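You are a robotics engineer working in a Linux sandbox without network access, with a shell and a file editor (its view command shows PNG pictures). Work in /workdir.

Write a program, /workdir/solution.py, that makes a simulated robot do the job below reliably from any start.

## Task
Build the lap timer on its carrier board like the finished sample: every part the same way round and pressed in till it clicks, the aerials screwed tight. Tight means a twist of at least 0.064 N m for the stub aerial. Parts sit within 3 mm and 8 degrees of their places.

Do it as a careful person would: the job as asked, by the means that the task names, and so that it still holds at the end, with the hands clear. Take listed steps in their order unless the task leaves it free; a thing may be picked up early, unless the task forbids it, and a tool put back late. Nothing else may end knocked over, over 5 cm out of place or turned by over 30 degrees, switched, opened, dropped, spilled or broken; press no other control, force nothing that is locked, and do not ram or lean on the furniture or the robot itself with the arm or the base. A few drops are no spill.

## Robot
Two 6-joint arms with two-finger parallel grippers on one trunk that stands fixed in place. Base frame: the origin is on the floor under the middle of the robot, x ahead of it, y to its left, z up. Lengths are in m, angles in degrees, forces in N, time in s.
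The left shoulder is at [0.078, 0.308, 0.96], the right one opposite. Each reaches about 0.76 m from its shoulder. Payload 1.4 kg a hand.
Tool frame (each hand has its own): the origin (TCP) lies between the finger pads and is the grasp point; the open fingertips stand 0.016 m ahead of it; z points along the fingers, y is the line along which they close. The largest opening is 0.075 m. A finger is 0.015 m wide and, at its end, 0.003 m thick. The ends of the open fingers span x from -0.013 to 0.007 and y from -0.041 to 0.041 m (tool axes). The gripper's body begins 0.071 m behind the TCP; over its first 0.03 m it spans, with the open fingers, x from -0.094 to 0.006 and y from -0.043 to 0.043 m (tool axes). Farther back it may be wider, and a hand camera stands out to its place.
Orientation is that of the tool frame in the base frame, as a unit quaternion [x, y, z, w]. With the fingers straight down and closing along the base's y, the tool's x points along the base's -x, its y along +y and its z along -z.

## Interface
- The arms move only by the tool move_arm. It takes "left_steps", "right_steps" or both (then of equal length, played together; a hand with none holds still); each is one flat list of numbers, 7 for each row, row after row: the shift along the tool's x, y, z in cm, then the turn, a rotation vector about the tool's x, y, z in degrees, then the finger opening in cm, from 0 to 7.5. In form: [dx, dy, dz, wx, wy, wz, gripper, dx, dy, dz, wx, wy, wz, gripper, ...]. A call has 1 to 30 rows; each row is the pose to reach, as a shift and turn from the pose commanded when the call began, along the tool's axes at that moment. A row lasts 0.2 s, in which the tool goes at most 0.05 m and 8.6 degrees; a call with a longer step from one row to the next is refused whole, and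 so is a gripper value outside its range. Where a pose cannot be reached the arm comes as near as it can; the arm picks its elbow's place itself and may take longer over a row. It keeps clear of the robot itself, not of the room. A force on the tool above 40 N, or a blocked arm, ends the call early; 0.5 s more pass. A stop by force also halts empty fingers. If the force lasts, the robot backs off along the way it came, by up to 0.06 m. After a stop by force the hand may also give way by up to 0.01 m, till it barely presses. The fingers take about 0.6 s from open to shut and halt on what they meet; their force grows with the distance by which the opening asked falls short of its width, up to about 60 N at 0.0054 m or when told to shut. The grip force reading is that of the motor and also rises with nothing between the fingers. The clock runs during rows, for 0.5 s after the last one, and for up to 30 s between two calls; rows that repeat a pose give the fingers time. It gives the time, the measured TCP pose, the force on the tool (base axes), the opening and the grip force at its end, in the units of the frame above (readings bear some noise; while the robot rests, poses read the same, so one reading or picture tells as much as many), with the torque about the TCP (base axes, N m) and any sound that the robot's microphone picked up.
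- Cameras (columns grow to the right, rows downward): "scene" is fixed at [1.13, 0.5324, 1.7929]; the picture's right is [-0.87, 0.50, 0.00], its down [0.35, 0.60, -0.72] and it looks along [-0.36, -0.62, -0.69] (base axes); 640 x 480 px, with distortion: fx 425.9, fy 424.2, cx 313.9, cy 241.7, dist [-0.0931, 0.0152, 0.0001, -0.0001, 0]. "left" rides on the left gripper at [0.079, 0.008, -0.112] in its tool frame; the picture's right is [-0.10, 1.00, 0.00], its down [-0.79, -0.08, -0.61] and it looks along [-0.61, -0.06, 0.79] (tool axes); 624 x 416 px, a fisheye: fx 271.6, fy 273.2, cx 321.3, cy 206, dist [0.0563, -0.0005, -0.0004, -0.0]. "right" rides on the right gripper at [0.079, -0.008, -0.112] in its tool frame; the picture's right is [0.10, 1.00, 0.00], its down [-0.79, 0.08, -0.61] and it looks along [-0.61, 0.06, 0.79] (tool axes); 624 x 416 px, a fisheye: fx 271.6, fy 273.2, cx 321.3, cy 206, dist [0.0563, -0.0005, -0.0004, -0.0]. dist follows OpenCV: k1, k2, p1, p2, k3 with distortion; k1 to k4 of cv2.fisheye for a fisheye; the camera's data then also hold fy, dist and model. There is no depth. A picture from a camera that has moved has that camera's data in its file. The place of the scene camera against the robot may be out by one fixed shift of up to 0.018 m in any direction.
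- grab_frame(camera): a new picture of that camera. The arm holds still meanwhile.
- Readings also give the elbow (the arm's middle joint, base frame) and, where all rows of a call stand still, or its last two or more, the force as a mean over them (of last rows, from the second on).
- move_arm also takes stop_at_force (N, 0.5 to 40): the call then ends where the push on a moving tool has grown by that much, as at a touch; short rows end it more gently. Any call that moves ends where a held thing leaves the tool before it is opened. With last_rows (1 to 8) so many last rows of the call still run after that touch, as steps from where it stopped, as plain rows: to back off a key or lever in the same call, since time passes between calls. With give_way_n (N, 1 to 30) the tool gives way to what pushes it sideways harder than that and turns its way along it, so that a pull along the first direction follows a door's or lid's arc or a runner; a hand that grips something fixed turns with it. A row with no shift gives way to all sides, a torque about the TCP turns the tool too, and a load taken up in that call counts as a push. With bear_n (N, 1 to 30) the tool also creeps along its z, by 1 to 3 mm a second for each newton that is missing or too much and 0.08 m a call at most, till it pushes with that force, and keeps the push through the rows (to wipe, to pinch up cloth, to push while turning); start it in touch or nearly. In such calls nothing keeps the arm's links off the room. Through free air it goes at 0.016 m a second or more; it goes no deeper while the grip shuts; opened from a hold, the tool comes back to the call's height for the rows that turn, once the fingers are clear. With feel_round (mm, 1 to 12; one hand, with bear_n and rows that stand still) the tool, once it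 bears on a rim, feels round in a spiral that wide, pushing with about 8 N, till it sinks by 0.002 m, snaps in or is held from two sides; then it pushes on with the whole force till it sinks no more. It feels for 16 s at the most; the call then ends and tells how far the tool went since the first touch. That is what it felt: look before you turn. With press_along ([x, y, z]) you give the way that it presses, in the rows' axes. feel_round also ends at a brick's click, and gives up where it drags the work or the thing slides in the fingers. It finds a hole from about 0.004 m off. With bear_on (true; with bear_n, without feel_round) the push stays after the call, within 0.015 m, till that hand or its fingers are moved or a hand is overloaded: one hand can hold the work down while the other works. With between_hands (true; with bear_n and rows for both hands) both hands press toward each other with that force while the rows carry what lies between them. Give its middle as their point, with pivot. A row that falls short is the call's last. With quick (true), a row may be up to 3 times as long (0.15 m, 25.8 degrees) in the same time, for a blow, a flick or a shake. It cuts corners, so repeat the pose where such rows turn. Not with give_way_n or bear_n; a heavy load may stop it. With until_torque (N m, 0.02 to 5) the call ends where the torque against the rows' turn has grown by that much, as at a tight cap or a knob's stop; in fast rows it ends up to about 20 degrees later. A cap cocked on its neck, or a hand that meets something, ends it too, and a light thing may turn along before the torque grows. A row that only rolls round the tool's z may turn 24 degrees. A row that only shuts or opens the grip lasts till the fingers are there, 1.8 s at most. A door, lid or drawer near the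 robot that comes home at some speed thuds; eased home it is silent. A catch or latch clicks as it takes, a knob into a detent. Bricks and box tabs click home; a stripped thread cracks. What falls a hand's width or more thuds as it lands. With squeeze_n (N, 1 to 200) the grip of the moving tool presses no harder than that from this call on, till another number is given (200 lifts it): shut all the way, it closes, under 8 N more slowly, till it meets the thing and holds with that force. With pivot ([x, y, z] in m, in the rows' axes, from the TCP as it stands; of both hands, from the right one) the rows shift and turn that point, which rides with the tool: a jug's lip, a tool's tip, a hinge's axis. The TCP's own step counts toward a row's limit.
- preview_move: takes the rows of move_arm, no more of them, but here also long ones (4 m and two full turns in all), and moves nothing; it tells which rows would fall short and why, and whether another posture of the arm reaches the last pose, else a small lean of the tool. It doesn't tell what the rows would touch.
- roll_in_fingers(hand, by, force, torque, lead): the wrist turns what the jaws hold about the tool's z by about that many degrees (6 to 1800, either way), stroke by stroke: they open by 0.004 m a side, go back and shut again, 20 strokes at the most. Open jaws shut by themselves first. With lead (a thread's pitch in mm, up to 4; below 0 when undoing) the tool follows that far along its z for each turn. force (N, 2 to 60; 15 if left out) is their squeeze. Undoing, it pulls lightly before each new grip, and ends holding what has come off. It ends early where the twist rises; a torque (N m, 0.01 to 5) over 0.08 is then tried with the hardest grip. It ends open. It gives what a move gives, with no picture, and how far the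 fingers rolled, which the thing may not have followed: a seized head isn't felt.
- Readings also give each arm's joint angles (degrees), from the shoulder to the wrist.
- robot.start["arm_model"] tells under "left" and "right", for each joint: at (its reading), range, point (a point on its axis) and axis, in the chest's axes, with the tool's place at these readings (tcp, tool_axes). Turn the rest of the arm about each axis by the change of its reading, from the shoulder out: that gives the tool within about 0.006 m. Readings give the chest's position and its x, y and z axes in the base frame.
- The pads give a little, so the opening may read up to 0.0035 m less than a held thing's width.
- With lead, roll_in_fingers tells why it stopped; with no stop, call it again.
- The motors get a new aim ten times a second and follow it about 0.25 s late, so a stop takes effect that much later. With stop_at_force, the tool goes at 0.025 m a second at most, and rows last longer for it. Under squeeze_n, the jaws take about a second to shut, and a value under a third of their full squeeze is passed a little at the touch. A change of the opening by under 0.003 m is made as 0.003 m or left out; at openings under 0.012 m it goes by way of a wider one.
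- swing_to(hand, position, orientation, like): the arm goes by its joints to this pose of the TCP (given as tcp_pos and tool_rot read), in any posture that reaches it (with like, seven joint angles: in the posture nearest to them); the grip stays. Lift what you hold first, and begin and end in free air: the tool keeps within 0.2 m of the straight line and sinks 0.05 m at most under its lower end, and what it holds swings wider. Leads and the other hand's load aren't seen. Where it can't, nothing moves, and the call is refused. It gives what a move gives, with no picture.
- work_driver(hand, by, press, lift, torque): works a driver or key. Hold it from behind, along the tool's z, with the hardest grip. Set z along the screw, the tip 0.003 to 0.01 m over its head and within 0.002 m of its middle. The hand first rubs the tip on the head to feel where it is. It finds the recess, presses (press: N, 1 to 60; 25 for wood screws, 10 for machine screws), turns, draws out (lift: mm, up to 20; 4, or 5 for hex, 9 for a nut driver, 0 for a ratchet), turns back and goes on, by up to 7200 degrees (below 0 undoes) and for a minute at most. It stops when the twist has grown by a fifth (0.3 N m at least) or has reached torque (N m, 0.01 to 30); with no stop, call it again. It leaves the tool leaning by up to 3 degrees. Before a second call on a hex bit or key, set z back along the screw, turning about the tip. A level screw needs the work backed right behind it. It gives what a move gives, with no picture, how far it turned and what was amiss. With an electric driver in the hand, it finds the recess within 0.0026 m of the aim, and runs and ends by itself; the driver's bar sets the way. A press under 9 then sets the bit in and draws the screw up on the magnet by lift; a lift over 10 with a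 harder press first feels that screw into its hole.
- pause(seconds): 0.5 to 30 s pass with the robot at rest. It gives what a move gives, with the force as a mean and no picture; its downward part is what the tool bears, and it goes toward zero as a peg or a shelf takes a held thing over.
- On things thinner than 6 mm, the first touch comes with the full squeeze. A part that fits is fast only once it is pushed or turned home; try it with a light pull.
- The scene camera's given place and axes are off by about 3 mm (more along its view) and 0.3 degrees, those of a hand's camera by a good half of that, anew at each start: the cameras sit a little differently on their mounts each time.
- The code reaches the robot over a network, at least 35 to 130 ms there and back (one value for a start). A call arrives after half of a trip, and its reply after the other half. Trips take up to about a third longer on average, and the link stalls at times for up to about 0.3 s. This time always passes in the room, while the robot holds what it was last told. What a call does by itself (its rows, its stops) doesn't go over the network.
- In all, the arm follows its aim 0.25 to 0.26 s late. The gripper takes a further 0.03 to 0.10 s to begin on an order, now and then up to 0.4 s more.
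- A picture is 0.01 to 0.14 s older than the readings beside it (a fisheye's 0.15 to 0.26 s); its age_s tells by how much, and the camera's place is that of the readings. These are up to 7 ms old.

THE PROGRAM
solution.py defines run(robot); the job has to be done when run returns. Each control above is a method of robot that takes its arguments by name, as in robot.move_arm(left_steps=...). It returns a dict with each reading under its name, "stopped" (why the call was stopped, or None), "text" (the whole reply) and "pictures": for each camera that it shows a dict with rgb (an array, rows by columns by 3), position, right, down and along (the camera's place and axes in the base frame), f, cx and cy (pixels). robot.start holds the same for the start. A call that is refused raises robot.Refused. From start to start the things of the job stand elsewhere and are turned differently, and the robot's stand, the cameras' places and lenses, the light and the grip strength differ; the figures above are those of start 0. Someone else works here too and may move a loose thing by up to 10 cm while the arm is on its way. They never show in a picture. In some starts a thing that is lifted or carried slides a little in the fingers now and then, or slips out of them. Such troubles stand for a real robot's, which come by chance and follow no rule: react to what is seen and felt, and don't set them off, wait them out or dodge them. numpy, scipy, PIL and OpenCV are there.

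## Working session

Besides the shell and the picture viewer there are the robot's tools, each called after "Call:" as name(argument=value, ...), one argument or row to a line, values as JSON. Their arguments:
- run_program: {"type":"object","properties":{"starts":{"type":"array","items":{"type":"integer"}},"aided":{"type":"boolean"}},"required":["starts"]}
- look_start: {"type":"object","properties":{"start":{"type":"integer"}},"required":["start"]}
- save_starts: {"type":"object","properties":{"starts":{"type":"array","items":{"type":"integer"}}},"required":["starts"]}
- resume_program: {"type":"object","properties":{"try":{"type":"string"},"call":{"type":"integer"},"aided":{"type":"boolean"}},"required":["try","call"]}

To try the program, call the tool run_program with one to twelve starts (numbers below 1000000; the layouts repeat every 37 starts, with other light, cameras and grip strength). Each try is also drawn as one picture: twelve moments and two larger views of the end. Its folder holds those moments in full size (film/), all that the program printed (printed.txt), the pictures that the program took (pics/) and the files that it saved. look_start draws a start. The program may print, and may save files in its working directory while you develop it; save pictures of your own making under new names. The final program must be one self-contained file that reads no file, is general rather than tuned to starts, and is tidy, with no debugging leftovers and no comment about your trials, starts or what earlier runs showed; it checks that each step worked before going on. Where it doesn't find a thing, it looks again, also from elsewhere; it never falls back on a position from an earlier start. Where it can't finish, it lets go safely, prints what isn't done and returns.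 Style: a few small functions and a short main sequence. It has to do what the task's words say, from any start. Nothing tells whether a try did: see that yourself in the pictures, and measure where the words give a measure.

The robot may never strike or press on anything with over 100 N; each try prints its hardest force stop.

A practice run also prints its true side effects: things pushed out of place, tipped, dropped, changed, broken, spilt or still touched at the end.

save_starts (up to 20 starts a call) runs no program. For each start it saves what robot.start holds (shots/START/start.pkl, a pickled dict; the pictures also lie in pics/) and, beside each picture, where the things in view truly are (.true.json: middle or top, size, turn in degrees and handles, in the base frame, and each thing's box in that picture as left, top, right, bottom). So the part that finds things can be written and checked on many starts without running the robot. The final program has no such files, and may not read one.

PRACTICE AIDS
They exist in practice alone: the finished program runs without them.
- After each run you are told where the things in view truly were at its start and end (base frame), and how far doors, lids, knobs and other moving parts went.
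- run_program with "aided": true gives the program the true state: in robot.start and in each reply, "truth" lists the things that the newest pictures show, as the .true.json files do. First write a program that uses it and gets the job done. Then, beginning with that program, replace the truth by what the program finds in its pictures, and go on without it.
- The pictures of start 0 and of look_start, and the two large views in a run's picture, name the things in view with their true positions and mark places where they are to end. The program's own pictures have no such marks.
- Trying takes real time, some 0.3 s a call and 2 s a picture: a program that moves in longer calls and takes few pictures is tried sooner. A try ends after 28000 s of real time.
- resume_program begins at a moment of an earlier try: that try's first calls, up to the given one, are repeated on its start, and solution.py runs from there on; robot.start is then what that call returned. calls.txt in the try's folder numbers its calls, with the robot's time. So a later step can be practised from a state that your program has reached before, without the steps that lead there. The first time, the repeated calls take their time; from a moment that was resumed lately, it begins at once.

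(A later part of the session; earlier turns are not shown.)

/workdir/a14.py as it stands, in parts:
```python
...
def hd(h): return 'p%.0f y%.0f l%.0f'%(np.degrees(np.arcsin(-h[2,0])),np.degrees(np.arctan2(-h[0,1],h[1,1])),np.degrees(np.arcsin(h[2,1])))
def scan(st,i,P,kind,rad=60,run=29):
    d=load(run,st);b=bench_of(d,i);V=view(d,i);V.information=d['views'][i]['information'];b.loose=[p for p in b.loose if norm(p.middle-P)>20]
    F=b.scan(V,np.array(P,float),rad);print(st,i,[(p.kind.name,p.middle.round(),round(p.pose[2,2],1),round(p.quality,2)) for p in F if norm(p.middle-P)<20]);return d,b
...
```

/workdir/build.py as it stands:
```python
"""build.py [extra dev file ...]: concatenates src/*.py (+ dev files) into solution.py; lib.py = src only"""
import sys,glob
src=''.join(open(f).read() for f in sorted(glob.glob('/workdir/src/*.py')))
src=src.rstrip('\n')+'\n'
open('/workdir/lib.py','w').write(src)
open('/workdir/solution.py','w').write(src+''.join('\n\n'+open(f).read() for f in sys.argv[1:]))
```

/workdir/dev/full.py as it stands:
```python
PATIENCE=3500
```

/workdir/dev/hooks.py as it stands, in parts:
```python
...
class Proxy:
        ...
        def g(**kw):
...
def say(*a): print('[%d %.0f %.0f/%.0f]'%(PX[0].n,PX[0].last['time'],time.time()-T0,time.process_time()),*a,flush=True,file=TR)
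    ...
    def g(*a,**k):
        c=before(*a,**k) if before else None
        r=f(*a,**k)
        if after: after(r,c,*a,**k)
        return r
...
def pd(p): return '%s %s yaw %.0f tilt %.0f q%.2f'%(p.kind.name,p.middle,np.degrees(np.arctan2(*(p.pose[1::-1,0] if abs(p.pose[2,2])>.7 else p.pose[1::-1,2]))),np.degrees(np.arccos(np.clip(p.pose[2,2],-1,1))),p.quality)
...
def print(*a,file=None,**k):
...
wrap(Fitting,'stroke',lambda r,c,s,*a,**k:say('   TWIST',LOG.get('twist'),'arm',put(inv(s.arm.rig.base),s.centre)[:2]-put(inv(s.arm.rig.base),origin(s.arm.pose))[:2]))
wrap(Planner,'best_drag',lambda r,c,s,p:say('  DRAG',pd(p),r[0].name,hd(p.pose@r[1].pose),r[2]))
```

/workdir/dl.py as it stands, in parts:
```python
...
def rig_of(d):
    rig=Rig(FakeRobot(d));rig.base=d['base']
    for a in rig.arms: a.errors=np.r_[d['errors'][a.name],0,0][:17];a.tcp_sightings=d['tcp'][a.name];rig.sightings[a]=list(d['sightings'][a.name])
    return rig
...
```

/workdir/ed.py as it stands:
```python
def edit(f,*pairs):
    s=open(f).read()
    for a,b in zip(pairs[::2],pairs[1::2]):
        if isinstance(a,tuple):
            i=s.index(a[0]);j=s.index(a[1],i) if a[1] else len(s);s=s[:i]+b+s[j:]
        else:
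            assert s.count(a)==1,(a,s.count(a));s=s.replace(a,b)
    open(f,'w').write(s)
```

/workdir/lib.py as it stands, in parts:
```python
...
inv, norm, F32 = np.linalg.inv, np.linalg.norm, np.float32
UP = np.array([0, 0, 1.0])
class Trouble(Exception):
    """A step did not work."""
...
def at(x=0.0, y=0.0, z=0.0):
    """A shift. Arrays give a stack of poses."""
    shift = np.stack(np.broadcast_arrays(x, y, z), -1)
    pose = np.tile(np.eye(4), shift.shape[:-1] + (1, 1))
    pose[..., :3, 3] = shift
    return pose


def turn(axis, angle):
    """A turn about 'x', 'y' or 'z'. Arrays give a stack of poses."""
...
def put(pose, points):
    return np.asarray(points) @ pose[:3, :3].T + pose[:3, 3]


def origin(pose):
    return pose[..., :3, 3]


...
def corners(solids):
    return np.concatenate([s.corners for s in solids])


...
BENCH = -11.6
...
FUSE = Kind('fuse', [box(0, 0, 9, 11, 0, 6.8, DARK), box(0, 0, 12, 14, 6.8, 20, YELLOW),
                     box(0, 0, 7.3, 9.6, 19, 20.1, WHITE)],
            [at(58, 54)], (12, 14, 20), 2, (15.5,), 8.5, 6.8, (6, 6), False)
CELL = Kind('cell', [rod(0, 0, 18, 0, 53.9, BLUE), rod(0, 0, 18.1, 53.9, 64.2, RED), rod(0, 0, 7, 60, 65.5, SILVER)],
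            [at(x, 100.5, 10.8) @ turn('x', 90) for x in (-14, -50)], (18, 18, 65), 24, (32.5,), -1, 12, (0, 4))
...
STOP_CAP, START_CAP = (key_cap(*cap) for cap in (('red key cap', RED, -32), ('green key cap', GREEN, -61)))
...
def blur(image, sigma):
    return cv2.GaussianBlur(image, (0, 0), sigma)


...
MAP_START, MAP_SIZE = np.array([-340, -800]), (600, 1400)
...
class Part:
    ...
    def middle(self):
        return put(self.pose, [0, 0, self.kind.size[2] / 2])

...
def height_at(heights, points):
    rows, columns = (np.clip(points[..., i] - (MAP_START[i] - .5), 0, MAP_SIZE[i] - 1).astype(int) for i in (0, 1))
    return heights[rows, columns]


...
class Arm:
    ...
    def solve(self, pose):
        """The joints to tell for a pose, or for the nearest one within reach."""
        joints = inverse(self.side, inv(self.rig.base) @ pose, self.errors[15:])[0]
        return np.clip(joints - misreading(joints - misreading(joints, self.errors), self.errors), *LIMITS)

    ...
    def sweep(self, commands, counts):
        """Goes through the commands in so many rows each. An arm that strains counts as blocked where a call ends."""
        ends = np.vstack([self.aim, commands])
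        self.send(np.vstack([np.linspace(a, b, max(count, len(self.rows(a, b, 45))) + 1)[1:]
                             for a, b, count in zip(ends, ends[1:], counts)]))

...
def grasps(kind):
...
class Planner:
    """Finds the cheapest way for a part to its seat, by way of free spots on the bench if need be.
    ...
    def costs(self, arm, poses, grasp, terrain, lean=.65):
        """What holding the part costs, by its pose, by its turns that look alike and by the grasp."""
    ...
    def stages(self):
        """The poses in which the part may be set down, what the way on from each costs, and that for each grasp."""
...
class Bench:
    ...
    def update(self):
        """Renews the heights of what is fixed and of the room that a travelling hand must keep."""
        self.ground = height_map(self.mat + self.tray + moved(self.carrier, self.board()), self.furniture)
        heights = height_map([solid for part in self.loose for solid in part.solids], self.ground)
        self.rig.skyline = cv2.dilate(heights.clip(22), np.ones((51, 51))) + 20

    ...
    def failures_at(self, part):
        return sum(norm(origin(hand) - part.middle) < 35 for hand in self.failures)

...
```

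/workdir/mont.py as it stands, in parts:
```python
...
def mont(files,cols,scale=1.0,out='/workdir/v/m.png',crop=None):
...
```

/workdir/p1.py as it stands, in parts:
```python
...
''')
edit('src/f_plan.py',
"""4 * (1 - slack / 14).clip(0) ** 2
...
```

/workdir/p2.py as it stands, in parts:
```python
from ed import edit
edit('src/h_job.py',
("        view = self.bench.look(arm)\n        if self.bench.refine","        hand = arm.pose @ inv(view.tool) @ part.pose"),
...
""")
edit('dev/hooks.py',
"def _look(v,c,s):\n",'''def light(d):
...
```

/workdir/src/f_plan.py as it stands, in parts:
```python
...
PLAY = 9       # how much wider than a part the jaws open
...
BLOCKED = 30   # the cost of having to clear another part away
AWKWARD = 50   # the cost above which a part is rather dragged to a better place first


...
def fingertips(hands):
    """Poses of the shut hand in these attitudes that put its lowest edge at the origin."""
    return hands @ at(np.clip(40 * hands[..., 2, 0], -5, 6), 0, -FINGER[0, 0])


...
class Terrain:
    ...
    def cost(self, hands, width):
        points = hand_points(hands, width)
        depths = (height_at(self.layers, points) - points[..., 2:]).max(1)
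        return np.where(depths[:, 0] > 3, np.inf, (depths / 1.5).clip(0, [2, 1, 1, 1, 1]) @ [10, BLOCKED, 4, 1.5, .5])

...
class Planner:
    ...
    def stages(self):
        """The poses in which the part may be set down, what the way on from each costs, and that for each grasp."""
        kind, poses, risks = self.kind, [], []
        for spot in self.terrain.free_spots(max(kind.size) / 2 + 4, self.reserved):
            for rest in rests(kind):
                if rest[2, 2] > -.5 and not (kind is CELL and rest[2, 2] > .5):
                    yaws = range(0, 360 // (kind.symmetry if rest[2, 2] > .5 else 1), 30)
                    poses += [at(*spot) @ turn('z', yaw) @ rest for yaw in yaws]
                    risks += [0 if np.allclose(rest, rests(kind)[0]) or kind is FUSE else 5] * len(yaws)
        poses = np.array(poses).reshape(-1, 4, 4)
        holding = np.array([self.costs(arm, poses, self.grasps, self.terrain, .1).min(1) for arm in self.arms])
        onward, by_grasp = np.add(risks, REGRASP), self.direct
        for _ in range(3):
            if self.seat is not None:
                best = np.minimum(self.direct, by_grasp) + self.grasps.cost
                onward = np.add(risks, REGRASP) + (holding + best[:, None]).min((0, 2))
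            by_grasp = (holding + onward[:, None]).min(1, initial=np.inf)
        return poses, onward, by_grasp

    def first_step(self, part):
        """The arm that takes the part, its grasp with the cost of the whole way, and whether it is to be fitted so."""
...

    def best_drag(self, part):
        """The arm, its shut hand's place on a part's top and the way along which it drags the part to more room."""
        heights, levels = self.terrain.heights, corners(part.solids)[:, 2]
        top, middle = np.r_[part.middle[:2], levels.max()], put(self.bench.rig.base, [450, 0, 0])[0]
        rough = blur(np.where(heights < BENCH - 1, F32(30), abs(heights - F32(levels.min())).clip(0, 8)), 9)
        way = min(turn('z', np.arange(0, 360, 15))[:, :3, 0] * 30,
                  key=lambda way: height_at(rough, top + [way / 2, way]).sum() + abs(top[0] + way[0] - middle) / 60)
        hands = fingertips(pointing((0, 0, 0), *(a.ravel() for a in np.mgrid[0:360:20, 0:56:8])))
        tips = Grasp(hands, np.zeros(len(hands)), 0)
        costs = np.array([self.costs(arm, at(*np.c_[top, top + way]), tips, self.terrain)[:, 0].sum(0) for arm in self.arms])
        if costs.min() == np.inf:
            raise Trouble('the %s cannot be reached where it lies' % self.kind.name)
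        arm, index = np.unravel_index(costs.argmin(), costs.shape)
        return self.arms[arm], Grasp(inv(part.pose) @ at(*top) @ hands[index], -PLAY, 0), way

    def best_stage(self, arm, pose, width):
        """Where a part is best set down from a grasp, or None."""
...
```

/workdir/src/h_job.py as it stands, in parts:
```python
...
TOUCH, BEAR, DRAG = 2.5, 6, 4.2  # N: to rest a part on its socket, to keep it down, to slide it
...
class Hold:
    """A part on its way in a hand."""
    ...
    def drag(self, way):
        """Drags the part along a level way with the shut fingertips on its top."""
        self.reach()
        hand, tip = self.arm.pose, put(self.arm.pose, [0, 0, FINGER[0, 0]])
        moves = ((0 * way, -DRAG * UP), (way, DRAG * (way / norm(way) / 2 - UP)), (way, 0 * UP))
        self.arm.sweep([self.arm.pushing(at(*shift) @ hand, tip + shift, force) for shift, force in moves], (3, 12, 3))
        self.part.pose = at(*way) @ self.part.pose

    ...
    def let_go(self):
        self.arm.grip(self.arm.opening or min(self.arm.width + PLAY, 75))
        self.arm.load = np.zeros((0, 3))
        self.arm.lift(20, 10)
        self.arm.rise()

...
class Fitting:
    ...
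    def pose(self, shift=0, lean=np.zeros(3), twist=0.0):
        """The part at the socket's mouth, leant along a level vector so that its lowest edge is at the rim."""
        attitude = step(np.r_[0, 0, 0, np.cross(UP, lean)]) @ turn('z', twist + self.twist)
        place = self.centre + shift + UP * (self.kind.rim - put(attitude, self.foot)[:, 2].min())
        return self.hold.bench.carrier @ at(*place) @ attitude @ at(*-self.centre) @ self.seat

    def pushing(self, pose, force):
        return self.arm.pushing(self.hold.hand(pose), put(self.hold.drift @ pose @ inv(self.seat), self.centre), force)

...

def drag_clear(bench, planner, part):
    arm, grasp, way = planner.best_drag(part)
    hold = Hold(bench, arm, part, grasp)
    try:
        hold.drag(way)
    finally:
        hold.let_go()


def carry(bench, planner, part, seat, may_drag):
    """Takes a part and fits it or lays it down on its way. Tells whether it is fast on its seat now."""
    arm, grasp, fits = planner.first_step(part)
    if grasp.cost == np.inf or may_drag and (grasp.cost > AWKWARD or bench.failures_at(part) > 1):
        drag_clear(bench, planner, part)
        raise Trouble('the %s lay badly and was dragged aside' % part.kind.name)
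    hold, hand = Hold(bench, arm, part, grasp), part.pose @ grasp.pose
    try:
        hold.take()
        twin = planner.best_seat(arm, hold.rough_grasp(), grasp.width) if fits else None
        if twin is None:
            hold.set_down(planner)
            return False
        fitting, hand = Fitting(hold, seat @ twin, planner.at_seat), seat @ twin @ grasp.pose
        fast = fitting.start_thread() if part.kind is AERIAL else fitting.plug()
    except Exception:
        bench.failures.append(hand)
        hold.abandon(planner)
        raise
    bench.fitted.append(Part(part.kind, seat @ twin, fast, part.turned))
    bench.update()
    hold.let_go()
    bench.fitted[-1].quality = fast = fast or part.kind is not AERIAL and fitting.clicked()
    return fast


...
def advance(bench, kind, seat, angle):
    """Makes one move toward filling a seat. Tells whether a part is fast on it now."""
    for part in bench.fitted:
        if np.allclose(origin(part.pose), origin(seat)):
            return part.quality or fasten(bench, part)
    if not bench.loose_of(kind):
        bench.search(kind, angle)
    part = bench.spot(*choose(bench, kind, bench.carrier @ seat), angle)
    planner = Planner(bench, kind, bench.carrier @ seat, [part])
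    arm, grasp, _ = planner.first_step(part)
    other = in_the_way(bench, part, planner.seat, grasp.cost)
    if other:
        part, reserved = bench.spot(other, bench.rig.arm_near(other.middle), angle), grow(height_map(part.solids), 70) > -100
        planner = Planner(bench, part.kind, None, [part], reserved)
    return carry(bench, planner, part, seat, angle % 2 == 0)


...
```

```bash
cd /workdir; export OMP_NUM_THREADS=1 OPENBLAS_NUM_THREADS=1; cat > a15.py <<'E'
exec(open('a14.py').read().split('#for')[0])
ims=[]
for st,i,P,kind in((495,26,[-11,120,-6],START_CAP),(497,41,[-2,-196,-6],FUSE)):
    d,b=scan(st,i,P,kind);b.rig=rig_of(d);b.update();p=min(b.loose,key=lambda p:norm(p.middle-P));t=time.time()
    pl=Planner(b,kind,kind.seats[0],[p]);print(b.rig.base[:2,3],pl.direct.min(),pl.stages[2].min())
    X,Y=np.mgrid[30:-131:-20,60:-61:-15];poses=at(X.ravel(),Y.ravel())@p.pose
    taking=np.array([pl.costs(a,poses,pl.grasps,pl.terrain).min(1) for a in pl.arms])
    print(time.time()-t);print(np.c_[taking.min((0,2)).reshape(X.shape),(taking+pl.grasps.cost+np.minimum(pl.direct,pl.stages[2])[:,None]).min((0,2)).reshape(X.shape)].round())
    x,y=(np.array(P[:2])-MAP_START);H=pl.terrain.heights[x-150:x+60,y-120:y+120][::-1,::-1];im=cv2.applyColorMap(np.uint8((H+15).clip(0,40)*6),cv2.COLORMAP_TURBO);cv2.circle(im,(120,60),8,(255,255,255),1);ims.append(cv2.resize(im,None,fx=2,fy=2))
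mont(ims,2)
E
python a15.py
```

```text
495 26 [('green key cap', array([-12., 120.,  -6.]), -1.0, 0.48)]
[-645.7   -51.92] 1.5 11.229055404663086
3.0886828899383545
[[ inf  inf  inf  inf  inf  inf  inf  inf  inf  inf  inf  inf  inf  inf  inf  inf  inf  inf]
 [ inf  inf  inf  inf  inf  inf  inf  inf  inf  inf  inf  inf  inf  inf  inf  inf  inf  inf]
 [ inf  inf  inf  54.  inf  inf  inf  inf  inf  inf  inf  inf  inf  inf  inf  inf  inf  inf]
 [ inf  inf  inf  41.  inf  inf  inf  inf  inf  inf  inf  inf  inf  inf  inf  inf  inf  inf]
 [ inf  inf  inf   5.  54.  inf  inf  inf  inf  inf  inf  inf 103.  inf  inf  inf  inf  inf]
 [ inf  inf  inf  37.   1.  26.  32.  44.  44.  inf  inf  inf  83.  80.  77.  78.  78.  78.]
 [ inf  inf  inf  36.   6.   1.  36.  36.  36.  inf  inf  inf  83.  77.  50.  77.  77.  77.]
 [ inf  inf  inf  36.   6.   1.   6.  26.   3.  inf  inf  inf  79.  53.  49.  74.  74.  74.]
 [ inf  inf  38.  36.   1.   0.   1.   6.  36.  inf  inf  78.  77.  47.  47.  47.  54.  77.]]
497 41 [('fuse', array([  -1., -197.,   -6.]), 0.0, 0.49)]
[-606.26  -98.76] 1.239527702331543 11.23600423336029
0.9679255485534668
[[inf inf inf inf inf inf inf inf inf inf inf inf inf inf inf inf inf inf]
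 [inf 41. inf inf inf inf inf inf inf inf 62. inf inf inf inf inf inf inf]
 [ 5. inf inf inf inf inf inf inf inf 24. inf inf inf inf inf inf inf inf]
 [ 5. inf inf inf inf inf inf 50. 49. 22. inf inf inf inf inf inf 83. 82.]
 [40. inf inf inf 54. 49. 48. 47. 47. 64. inf inf inf 88. 81. 79. 75. 74.]
 [ 3. inf 50. 48. 47. 47. 47. 47. 47. 23. inf 80. 75. 74. 73. 73. 73. 73.]
 [ 1. 48. 47. 47. 47. 47. 47. 47. 47. 18. 74. 73. 73. 73. 73. 73. 73. 73.]
 [ 2. 47. 47. 47. 47. 47. 47. 47. 47. 19. 73. 73. 73. 73. 73. 73. 73. 73.]
 [36. 34. 47. 47. 47. 47. 47. 47. 47. 51. 61. 73. 73. 73. 73. 73. 73. 73.]]
```

View /workdir/v/m.png

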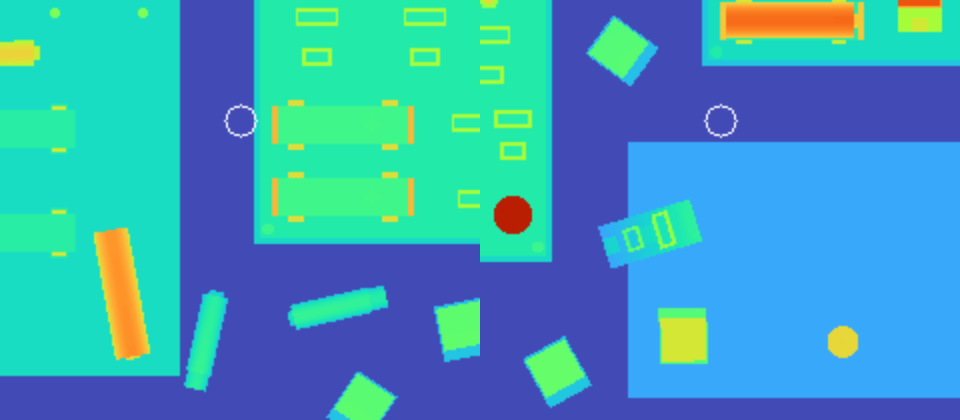

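```bash
cd /workdir; export OMP_NUM_THREADS=1 OPENBLAS_NUM_THREADS=1; cat > p.py <<'E'
from ed import edit
edit('src/f_plan.py',"                if rest[2, 2] > -.5 and not (kind is CELL and rest[2, 2] > .5):\n                    yaws = range(0, 360 // (kind.symmetry if rest[2, 2] > .5 else 1), 30)\n",
"                if not (kind is CELL and rest[2, 2] > .5):\n                    yaws = range(0, 360 // (kind.symmetry if abs(rest[2, 2]) > .5 else 1), 30)\n",
("    def best_drag(self, part):","        hands = fingertips("),
'''    def best_way(self, part):
        """The open way along which a part is best dragged, to be gripped with ease at its end."""
        heights, rise = self.terrain.heights, self.terrain.heights - F32(corners(part.solids)[:, 2].min())
        rough = blur(np.where(heights < BENCH - 1, F32(30), np.maximum(rise - 1, -rise / 8).clip(0, 8)), min(part.kind.size) / 3)
        ways = np.concatenate([turn('z', np.arange(0, 360, 10))[:, :3, 0] * length for length in (20, 40, 65, 90)])
        bumps = height_at(rough, part.middle + np.linspace(ways / 4, ways, 8))
        costs = 20 * (bumps.max(0) + bumps[-1]) + norm(ways, axis=1) / 8
        likely = [i for i in np.argsort(costs)[:30] if costs[i] < costs.min() + 50]
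        poses = at(*ways[likely].T) @ part.pose
        taking = np.array([self.costs(arm, poses, self.grasps, self.terrain).min(1) for arm in self.arms])
        onward = (taking + self.grasps.cost + np.minimum(self.direct, self.stages[2])[:, None]).min((0, 2))
        off_middle = abs(origin(inv(self.bench.rig.base) @ poses)[:, 0] - 450)
        return ways[likely[np.argmin(costs[likely] + onward.clip(0, 100) + off_middle / 8)]]

    def best_drag(self, part, way):
        """The arm and the shut hand's place on a part's top with which it is dragged along a way."""
        top = np.r_[part.middle[:2], corners(part.solids)[:, 2].max()]
''',
"        costs = np.array([self.costs(arm, at(*np.c_[top, top + way]), tips, self.terrain)[:, 0].sum(0) for arm in self.arms])\n",
"        places = at(*np.linspace(top, top + way, 5).T)\n        costs = np.array([self.costs(arm, places, tips, self.terrain)[:, 0].sum(0) for arm in self.arms])\n",
"@ hands[index], -PLAY, 0), way\n","@ hands[index], -PLAY, 0)\n")
edit('src/h_job.py',"    arm, grasp, way = planner.best_drag(part)\n","    way = planner.best_way(part)\n    arm, grasp = planner.best_drag(part, way)\n",
("        moves = ((0 * way, -DRAG * UP)","        self.part.pose = at(*way)"),
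"""        force = DRAG * (way / norm(way) / 3 - UP)
        commands = [self.arm.pushing(at(*shift) @ hand, tip + shift, force) for shift in np.linspace(0 * way, way, 5)]
        self.arm.sweep([*commands, self.arm.solve(at(*way) @ hand)], [3] + [5] * 4 + [3])
""")
edit('dev/hooks.py',"lambda r,c,s,p:say('  DRAG',pd(p),r[0].name,hd(p.pose@r[1].pose),r[2])","lambda r,c,s,p,w:say('  DRAG',pd(p),r[0].name,hd(p.pose@r[1].pose),w)")
E
python p.py; python build.py; cat > a15.py <<'E'
exec(open('a14.py').read().split('#for')[0])
def chain(b,p):
    for _ in range(7):
        t=time.time();pl=Planner(b,p.kind,p.kind.seats[0],[p]);a,g,f=pl.first_step(p)
        print('  at',p.middle.round(),'up %.1f'%p.pose[2,2],a.name,'cost %.0f'%g.cost,hd(p.pose@g.pose),'tip depth',put(g.pose,[0,0,16]).round(1),'fits' if f else '','%.1fs'%(time.time()-t))
        if g.cost>AWKWARD:
            w=pl.best_way(p);a,g=pl.best_drag(p,w);print('   drag',a.name,hd(p.pose@g.pose),w,'%.1fs'%(time.time()-t));p.pose=at(*w)@p.pose;continue
        if f: break
        p.pose=pl.best_stage(a,g.pose,g.width);print('   put',hd(p.pose@g.pose))
for st,i,P,kind in((495,26,[-11,120,-6],START_CAP),(503,25,[-4,121,-6],START_CAP),(497,41,[-2,-196,-6],FUSE),(497,36,[-2,-196,-6],FUSE),(493,33,[75,161,-6],STOP_CAP),(483,43,[-29,-43,7],START_CAP)):
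    d,b=scan(st,i,P,kind);b.rig=rig_of(d);b.update();p=min(b.loose,key=lambda p:norm(p.middle-P));chain(b,p)
E
python a15.py
```

```text
495 26 [('green key cap', array([-12., 120.,  -6.]), -1.0, 0.48)]
  at [-12. 120.  -6.] up -1.0 right cost inf p0 y-159 l-0 tip depth [-0.   0.   8.2] fits 0.9s
   drag left p32 y-40 l0 [-39.39   6.95   0.  ] 1.3s
  at [-51. 127.  -6.] up -1.0 left cost 54 p-10 y111 l0 tip depth [0.  0.4 9.5]  0.8s
   drag left p24 y-20 l-0 [-20.   0.   0.] 1.4s
  at [-71. 127.  -6.] up -1.0 left cost 48 p-10 y96 l0 tip depth [-0.1  0.4  9.5]  1.2s
   put p80 y0 l0
  at [-148.  -30.   -4.] up 0.0 right cost 22 p20 y0 l0 tip depth [-1.   3.6  8.4]  1.4s
   put p20 y90 l0
  at [-107. -397.    2.] up 0.0 right cost 8 p-35 y90 l0 tip depth [-0.5  2.   5.6] fits 0.2s
503 25 [('green key cap', array([ -4., 121.,  -6.]), -1.0, 0.72)]
  at [ -4. 121.  -6.] up -1.0 left cost 42 p-15 y90 l-0 tip depth [0.  0.6 9.4]  1.0s
   put p75 y30 l-0
  at [-104.  183.    6.] up 0.0 left cost 11 p-25 y30 l-0 tip depth [0.  3.6 5.3] fits 0.1s
497 41 [('fuse', array([  -1., -197.,   -6.]), 0.0, 0.49)]
  at [  -1. -197.   -6.] up 0.0 right cost inf p90 y119 l0 tip depth [-0.   0.  16.7] fits 1.1s
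   drag right p32 y20 l0 [ 6.95 39.39  0.  ] 1.1s
  at [   6. -158.   -6.] up 0.0 left cost 87 p45 y-61 l-0 tip depth [ 0.8 -0.  14.7]  1.1s
   drag right p32 y20 l0 [-12.86  15.32   0.  ] 1.2s
  at [  -7. -142.   -6.] up 0.0 left cost 23 p40 y-61 l-0 tip depth [ 1.9 -0.  13.9]  1.1s
   put p40 y30 l0
  at [-151.  -81.   -6.] up 0.0 left cost 7 p-35 y-150 l0 tip depth [ 2.   0.  14.1] fits 0.1s
497 36 [('fuse', array([  -3., -194.,   -6.]), 0.0, 0.62)]
  at [  -3. -194.   -6.] up 0.0 right cost inf p90 y126 l0 tip depth [-0.   0.  16.7] fits 1.0s
   drag right p32 y0 l-0 [ 11.29 -64.01   0.  ] 1.0s
  at [   9. -258.   -6.] up 0.0 right cost 26 p45 y-54 l-0 tip depth [ 1.8 -0.  13.7]  1.0s
   put p45 y30 l0
  at [-151.  -81.   -6.] up 0.0 left cost 7 p-35 y-150 l0 tip depth [ 2.   0.  14.1] fits 0.1s
493 33 [('red key cap', array([ 75., 161.,  -6.]), 1.0, 0.37)]
  at [ 75. 161.  -6.] up 1.0 left cost 39 p40 y5 l0 tip depth [2.5 0.7 3.9] fits 0.9s
483 43 [('green key cap', array([-29., -43.,   7.]), 1.0, 0.33)]
  at [-29. -43.   7.] up 1.0 right cost 5 p0 y27 l-17 tip depth [0.  0.  4.5] fits 0.2s
```

```bash
cd /workdir; export OMP_NUM_THREADS=1 OPENBLAS_NUM_THREADS=1; cat > p.py <<'E'
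from ed import edit
edit('src/f_plan.py',"AWKWARD = 50   # the cost above which a part is rather dragged to a better place first\n","AWKWARD = 30   # the cost of dragging a part to a better place first\n",
'"""The open way along which a part is best dragged, to be gripped with ease at its end."""','"""The open way along which a part is best dragged, and what it costs to go on from its end."""',
("        onward = (taking + self.grasps.cost + np.minimum(self.direct, self.stages[2])","    def best_drag"),
'''        onward = (taking + self.grasps.cost + np.minimum(self.direct, self.stages[2])[:, None]).min((0, 2)).clip(0, 100)
        off_middle = abs(origin(inv(self.bench.rig.base) @ poses)[:, 0] - 450)
        best = np.argmin(costs[likely] + onward + off_middle / 8)
        return ways[likely[best]], onward[best]

''')
edit('src/h_job.py',("def drag_clear(bench, planner, part):","    hold, hand = Hold"),'''def drag_clear(bench, planner, part, cost):
    """Drags a part aside if that makes it much easier to take than it is at this cost. Tells whether it did."""
    way, onward = planner.best_way(part) if cost > AWKWARD else (None, 0)
    if onward + AWKWARD >= cost:
        return False
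    arm, grasp = planner.best_drag(part, way)
    hold = Hold(bench, arm, part, grasp)
    try:
        hold.drag(way)
    finally:
        hold.let_go()
    return True


def carry(bench, planner, part, seat, may_drag):
    """Takes a part and fits it or lays it down on its way. Tells whether it is fast on its seat now."""
    arm, grasp, fits = planner.first_step(part)
    if (may_drag or grasp.cost == np.inf) and drag_clear(bench, planner, part, grasp.cost + 10 * bench.failures_at(part) ** 2):
        raise Trouble('the %s lay badly and was dragged aside' % part.kind.name)
''',"angle % 2 == 0)","angle % 3 != 2)")
edit('a15.py',"        if g.cost>AWKWARD:\n            w=pl.best_way(p);","        if g.cost>AWKWARD and pl.best_way(p)[1]+AWKWARD<g.cost:\n            w,_=pl.best_way(p);")
E
python p.py; python build.py; python a15.py | grep -v "^4\|^5"; python build.py dev/hooks.py dev/full.py; (python fake.py 14 > f1.out 2>&1 &) ; timeout 500 python fake.py 16 .01 > f3.out 2>&1; tail -3 f1.out f3.out
```

```text
  at [-12. 120.  -6.] up -1.0 right cost inf p0 y-159 l-0 tip depth [-0.   0.   8.2] fits 0.9s
   drag left p32 y-40 l0 [-39.39   6.95   0.  ] 1.7s
  at [-51. 127.  -6.] up -1.0 left cost 54 p-10 y111 l0 tip depth [0.  0.4 9.5]  1.0s
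   put p80 y-0 l-0
  at [-148.  -30.   -4.] up 0.0 right cost 22 p20 y-0 l-0 tip depth [0.  3.8 8.4]  1.1s
   put p20 y90 l-0
  at [-107. -397.    2.] up 0.0 right cost 8 p-35 y90 l-0 tip depth [0.  2.  5.6] fits 0.1s
  at [ -4. 121.  -6.] up -1.0 left cost 42 p-15 y90 l-0 tip depth [0.  0.6 9.4]  1.1s
   put p75 y30 l-0
  at [-104.  183.    6.] up 0.0 left cost 11 p-25 y30 l-0 tip depth [0.  3.6 5.3] fits 0.2s
  at [  -1. -197.   -6.] up 0.0 right cost inf p90 y119 l0 tip depth [-0.   0.  16.7] fits 1.5s
   drag right p32 y20 l0 [ 6.95 39.39  0.  ] 1.6s
  at [   6. -158.   -6.] up 0.0 left cost 87 p45 y-61 l-0 tip depth [ 0.8 -0.  14.7]  1.4s
   drag right p32 y20 l0 [-12.86  15.32   0.  ] 1.5s
  at [  -7. -142.   -6.] up 0.0 left cost 23 p40 y-61 l-0 tip depth [ 1.9 -0.  13.9]  1.8s
   put p40 y30 l0
  at [-151.  -81.   -6.] up 0.0 left cost 7 p-35 y-150 l0 tip depth [ 2.   0.  14.1] fits 0.2s
  at [  -3. -194.   -6.] up 0.0 right cost inf p90 y126 l0 tip depth [-0.   0.  16.7] fits 1.9s
   drag right p32 y0 l-0 [ 11.29 -64.01   0.  ] 2.0s
  at [   9. -258.   -6.] up 0.0 right cost 26 p45 y-54 l-0 tip depth [ 1.8 -0.  13.7]  1.8s
   put p45 y30 l0
  at [-151.  -81.   -6.] up 0.0 left cost 7 p-35 y-150 l0 tip depth [ 2.   0.  14.1] fits 0.2s
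  at [ 75. 161.  -6.] up 1.0 left cost 39 p40 y5 l0 tip depth [2.5 0.7 3.9] fits 1.7s
   drag left p40 y-0 l0 [  6.84 -18.79   0.  ] 2.8s
  at [ 82. 142.  -6.] up 1.0 left cost 4 p35 y-10 l0 tip depth [2.3 0.  3.7] fits 0.2s
  at [-29. -43.   7.] up 1.0 right cost 5 p0 y27 l-17 tip depth [0.  0.  4.5] fits 0.2s
Still running in the background as job /tmp/bash_jobs.1000/64bf834c4959 (pid 13700).
```

```bash
cd /workdir; sleep 20; tail -n 3 f1.out; tail -n 3 f3.out; grep -hE "TROUBLE|RESULT|DRAG|Error" runs/fake14/trace.txt runs/fake16/trace.txt | cut -c1-160 | tail -30; tail -n 1 runs/fake14/trace.txt runs/fake16/trace.txt | cut -c1-150
```

```text
[153 240 114/114] TROUBLE the fuse lay badly and was dragged aside 
[155 242 120/120]   DRAG fuse [  -2.5 -193.5   -5.4] yaw -125 tilt 90 q0.89 right p32 y-0 l-0 [ 10.  -17.3   0. ]
[163 256 121/120] TROUBLE the fuse lay badly and was dragged aside 
[165 258 130/130]   DRAG fuse [  -2.5 -193.4   -5.5] yaw -125 tilt 90 q0.85 right p32 y0 l0 [ 10.  -17.3   0. ]
[173 273 130/130] TROUBLE the fuse lay badly and was dragged aside 
[175 275 136/136]   DRAG fuse [  -2.5 -193.5   -5.4] yaw -125 tilt 90 q0.96 right p32 y0 l-0 [ 10.  -17.3   0. ]
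[183 291 136/136] TROUBLE the fuse lay badly and was dragged aside 
[573 816 256/255] TROUBLE the left arm was stopped on its way 
[590 833 265/263] TROUBLE the left arm was stopped on its way 
[625 885 274/272] TROUBLE the right arm was stopped on its way 
[661 938 291/289] TROUBLE the right arm was stopped on its way 
[901 1246 357/354] TROUBLE no loose stub aerial was found 
[970 1357 383/380] TROUBLE the right arm was stopped on its way 
[1032 1455 399/395] TROUBLE the left arm was stopped on its way 
[1042 1470 404/400] TROUBLE the hand does not hold the video receiver squarely 
[1053 1489 409/405] TROUBLE the hand does not hold the video receiver squarely 
[1056 1498 418/415]   DRAG video receiver [-139.8 -118.8    0.4] yaw -174 tilt 90 q1.16 right p0 y140 l-0 [-20.   0.   0.]
[1065 1522 419/415] TROUBLE the video receiver lay badly and was dragged aside 
[1068 1532 425/421]   DRAG video receiver [-139.9 -118.7    0.5] yaw -174 tilt 90 q0.79 right p0 y140 l-0 [-20.   0.   0.]
[1077 1555 425/421] TROUBLE the video receiver lay badly and was dragged aside 
[1088 1578 436/432] TROUBLE the hand does not hold the video receiver squarely 
[1091 1588 442/438]   DRAG video receiver [-139.8 -118.9    0.4] yaw -174 tilt 90 q0.99 right p0 y140 l-0 [-20.   0.   0.]
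[1099 1605 443/439] TROUBLE the video receiver lay badly and was dragged aside 
[1101 1609 460/456]   DRAG video receiver [-140.1 -119.     0.5] yaw -174 tilt 90 q0.61 right p0 y140 l-0 [-20.   0.   0.]
[1109 1626 460/456] TROUBLE the video receiver lay badly and was dragged aside 
[1119 1640 467/463] TROUBLE the hand does not hold the video receiver squarely 
[1121 1644 474/470]   DRAG video receiver [-139.8 -119.3    0.5] yaw -174 tilt 90 q1.13 right p0 y140 l0 [-19.7  -3.5   0. ]
[1129 1660 475/470] TROUBLE the video receiver lay badly and was dragged aside 
[1132 1670 481/476]   DRAG video receiver [-140.3 -120.6    0.1] yaw -174 tilt 90 q0.93 right p0 y140 l0 [-18.8  -6.8   0. ]
[1141 1693 481/477] TROUBLE the video receiver lay badly and was dragged aside 
==> runs/fake14/trace.txt <==
[1489 2052 518/514]    locate v298 m1.00 moved [ 0.4 -0.2 -0.1 -0.  -0.  -1. ] reg [ 0.5  0.8  0.2 -0.   0.   0. ]

==> runs/fake16/trace.txt <==
[1157 1727 497/492]    lower 16 1 [ 0.  -0.  -4.7] lag [-2.8 -3.  -2.1  2.2 -3.  -2.8]
```

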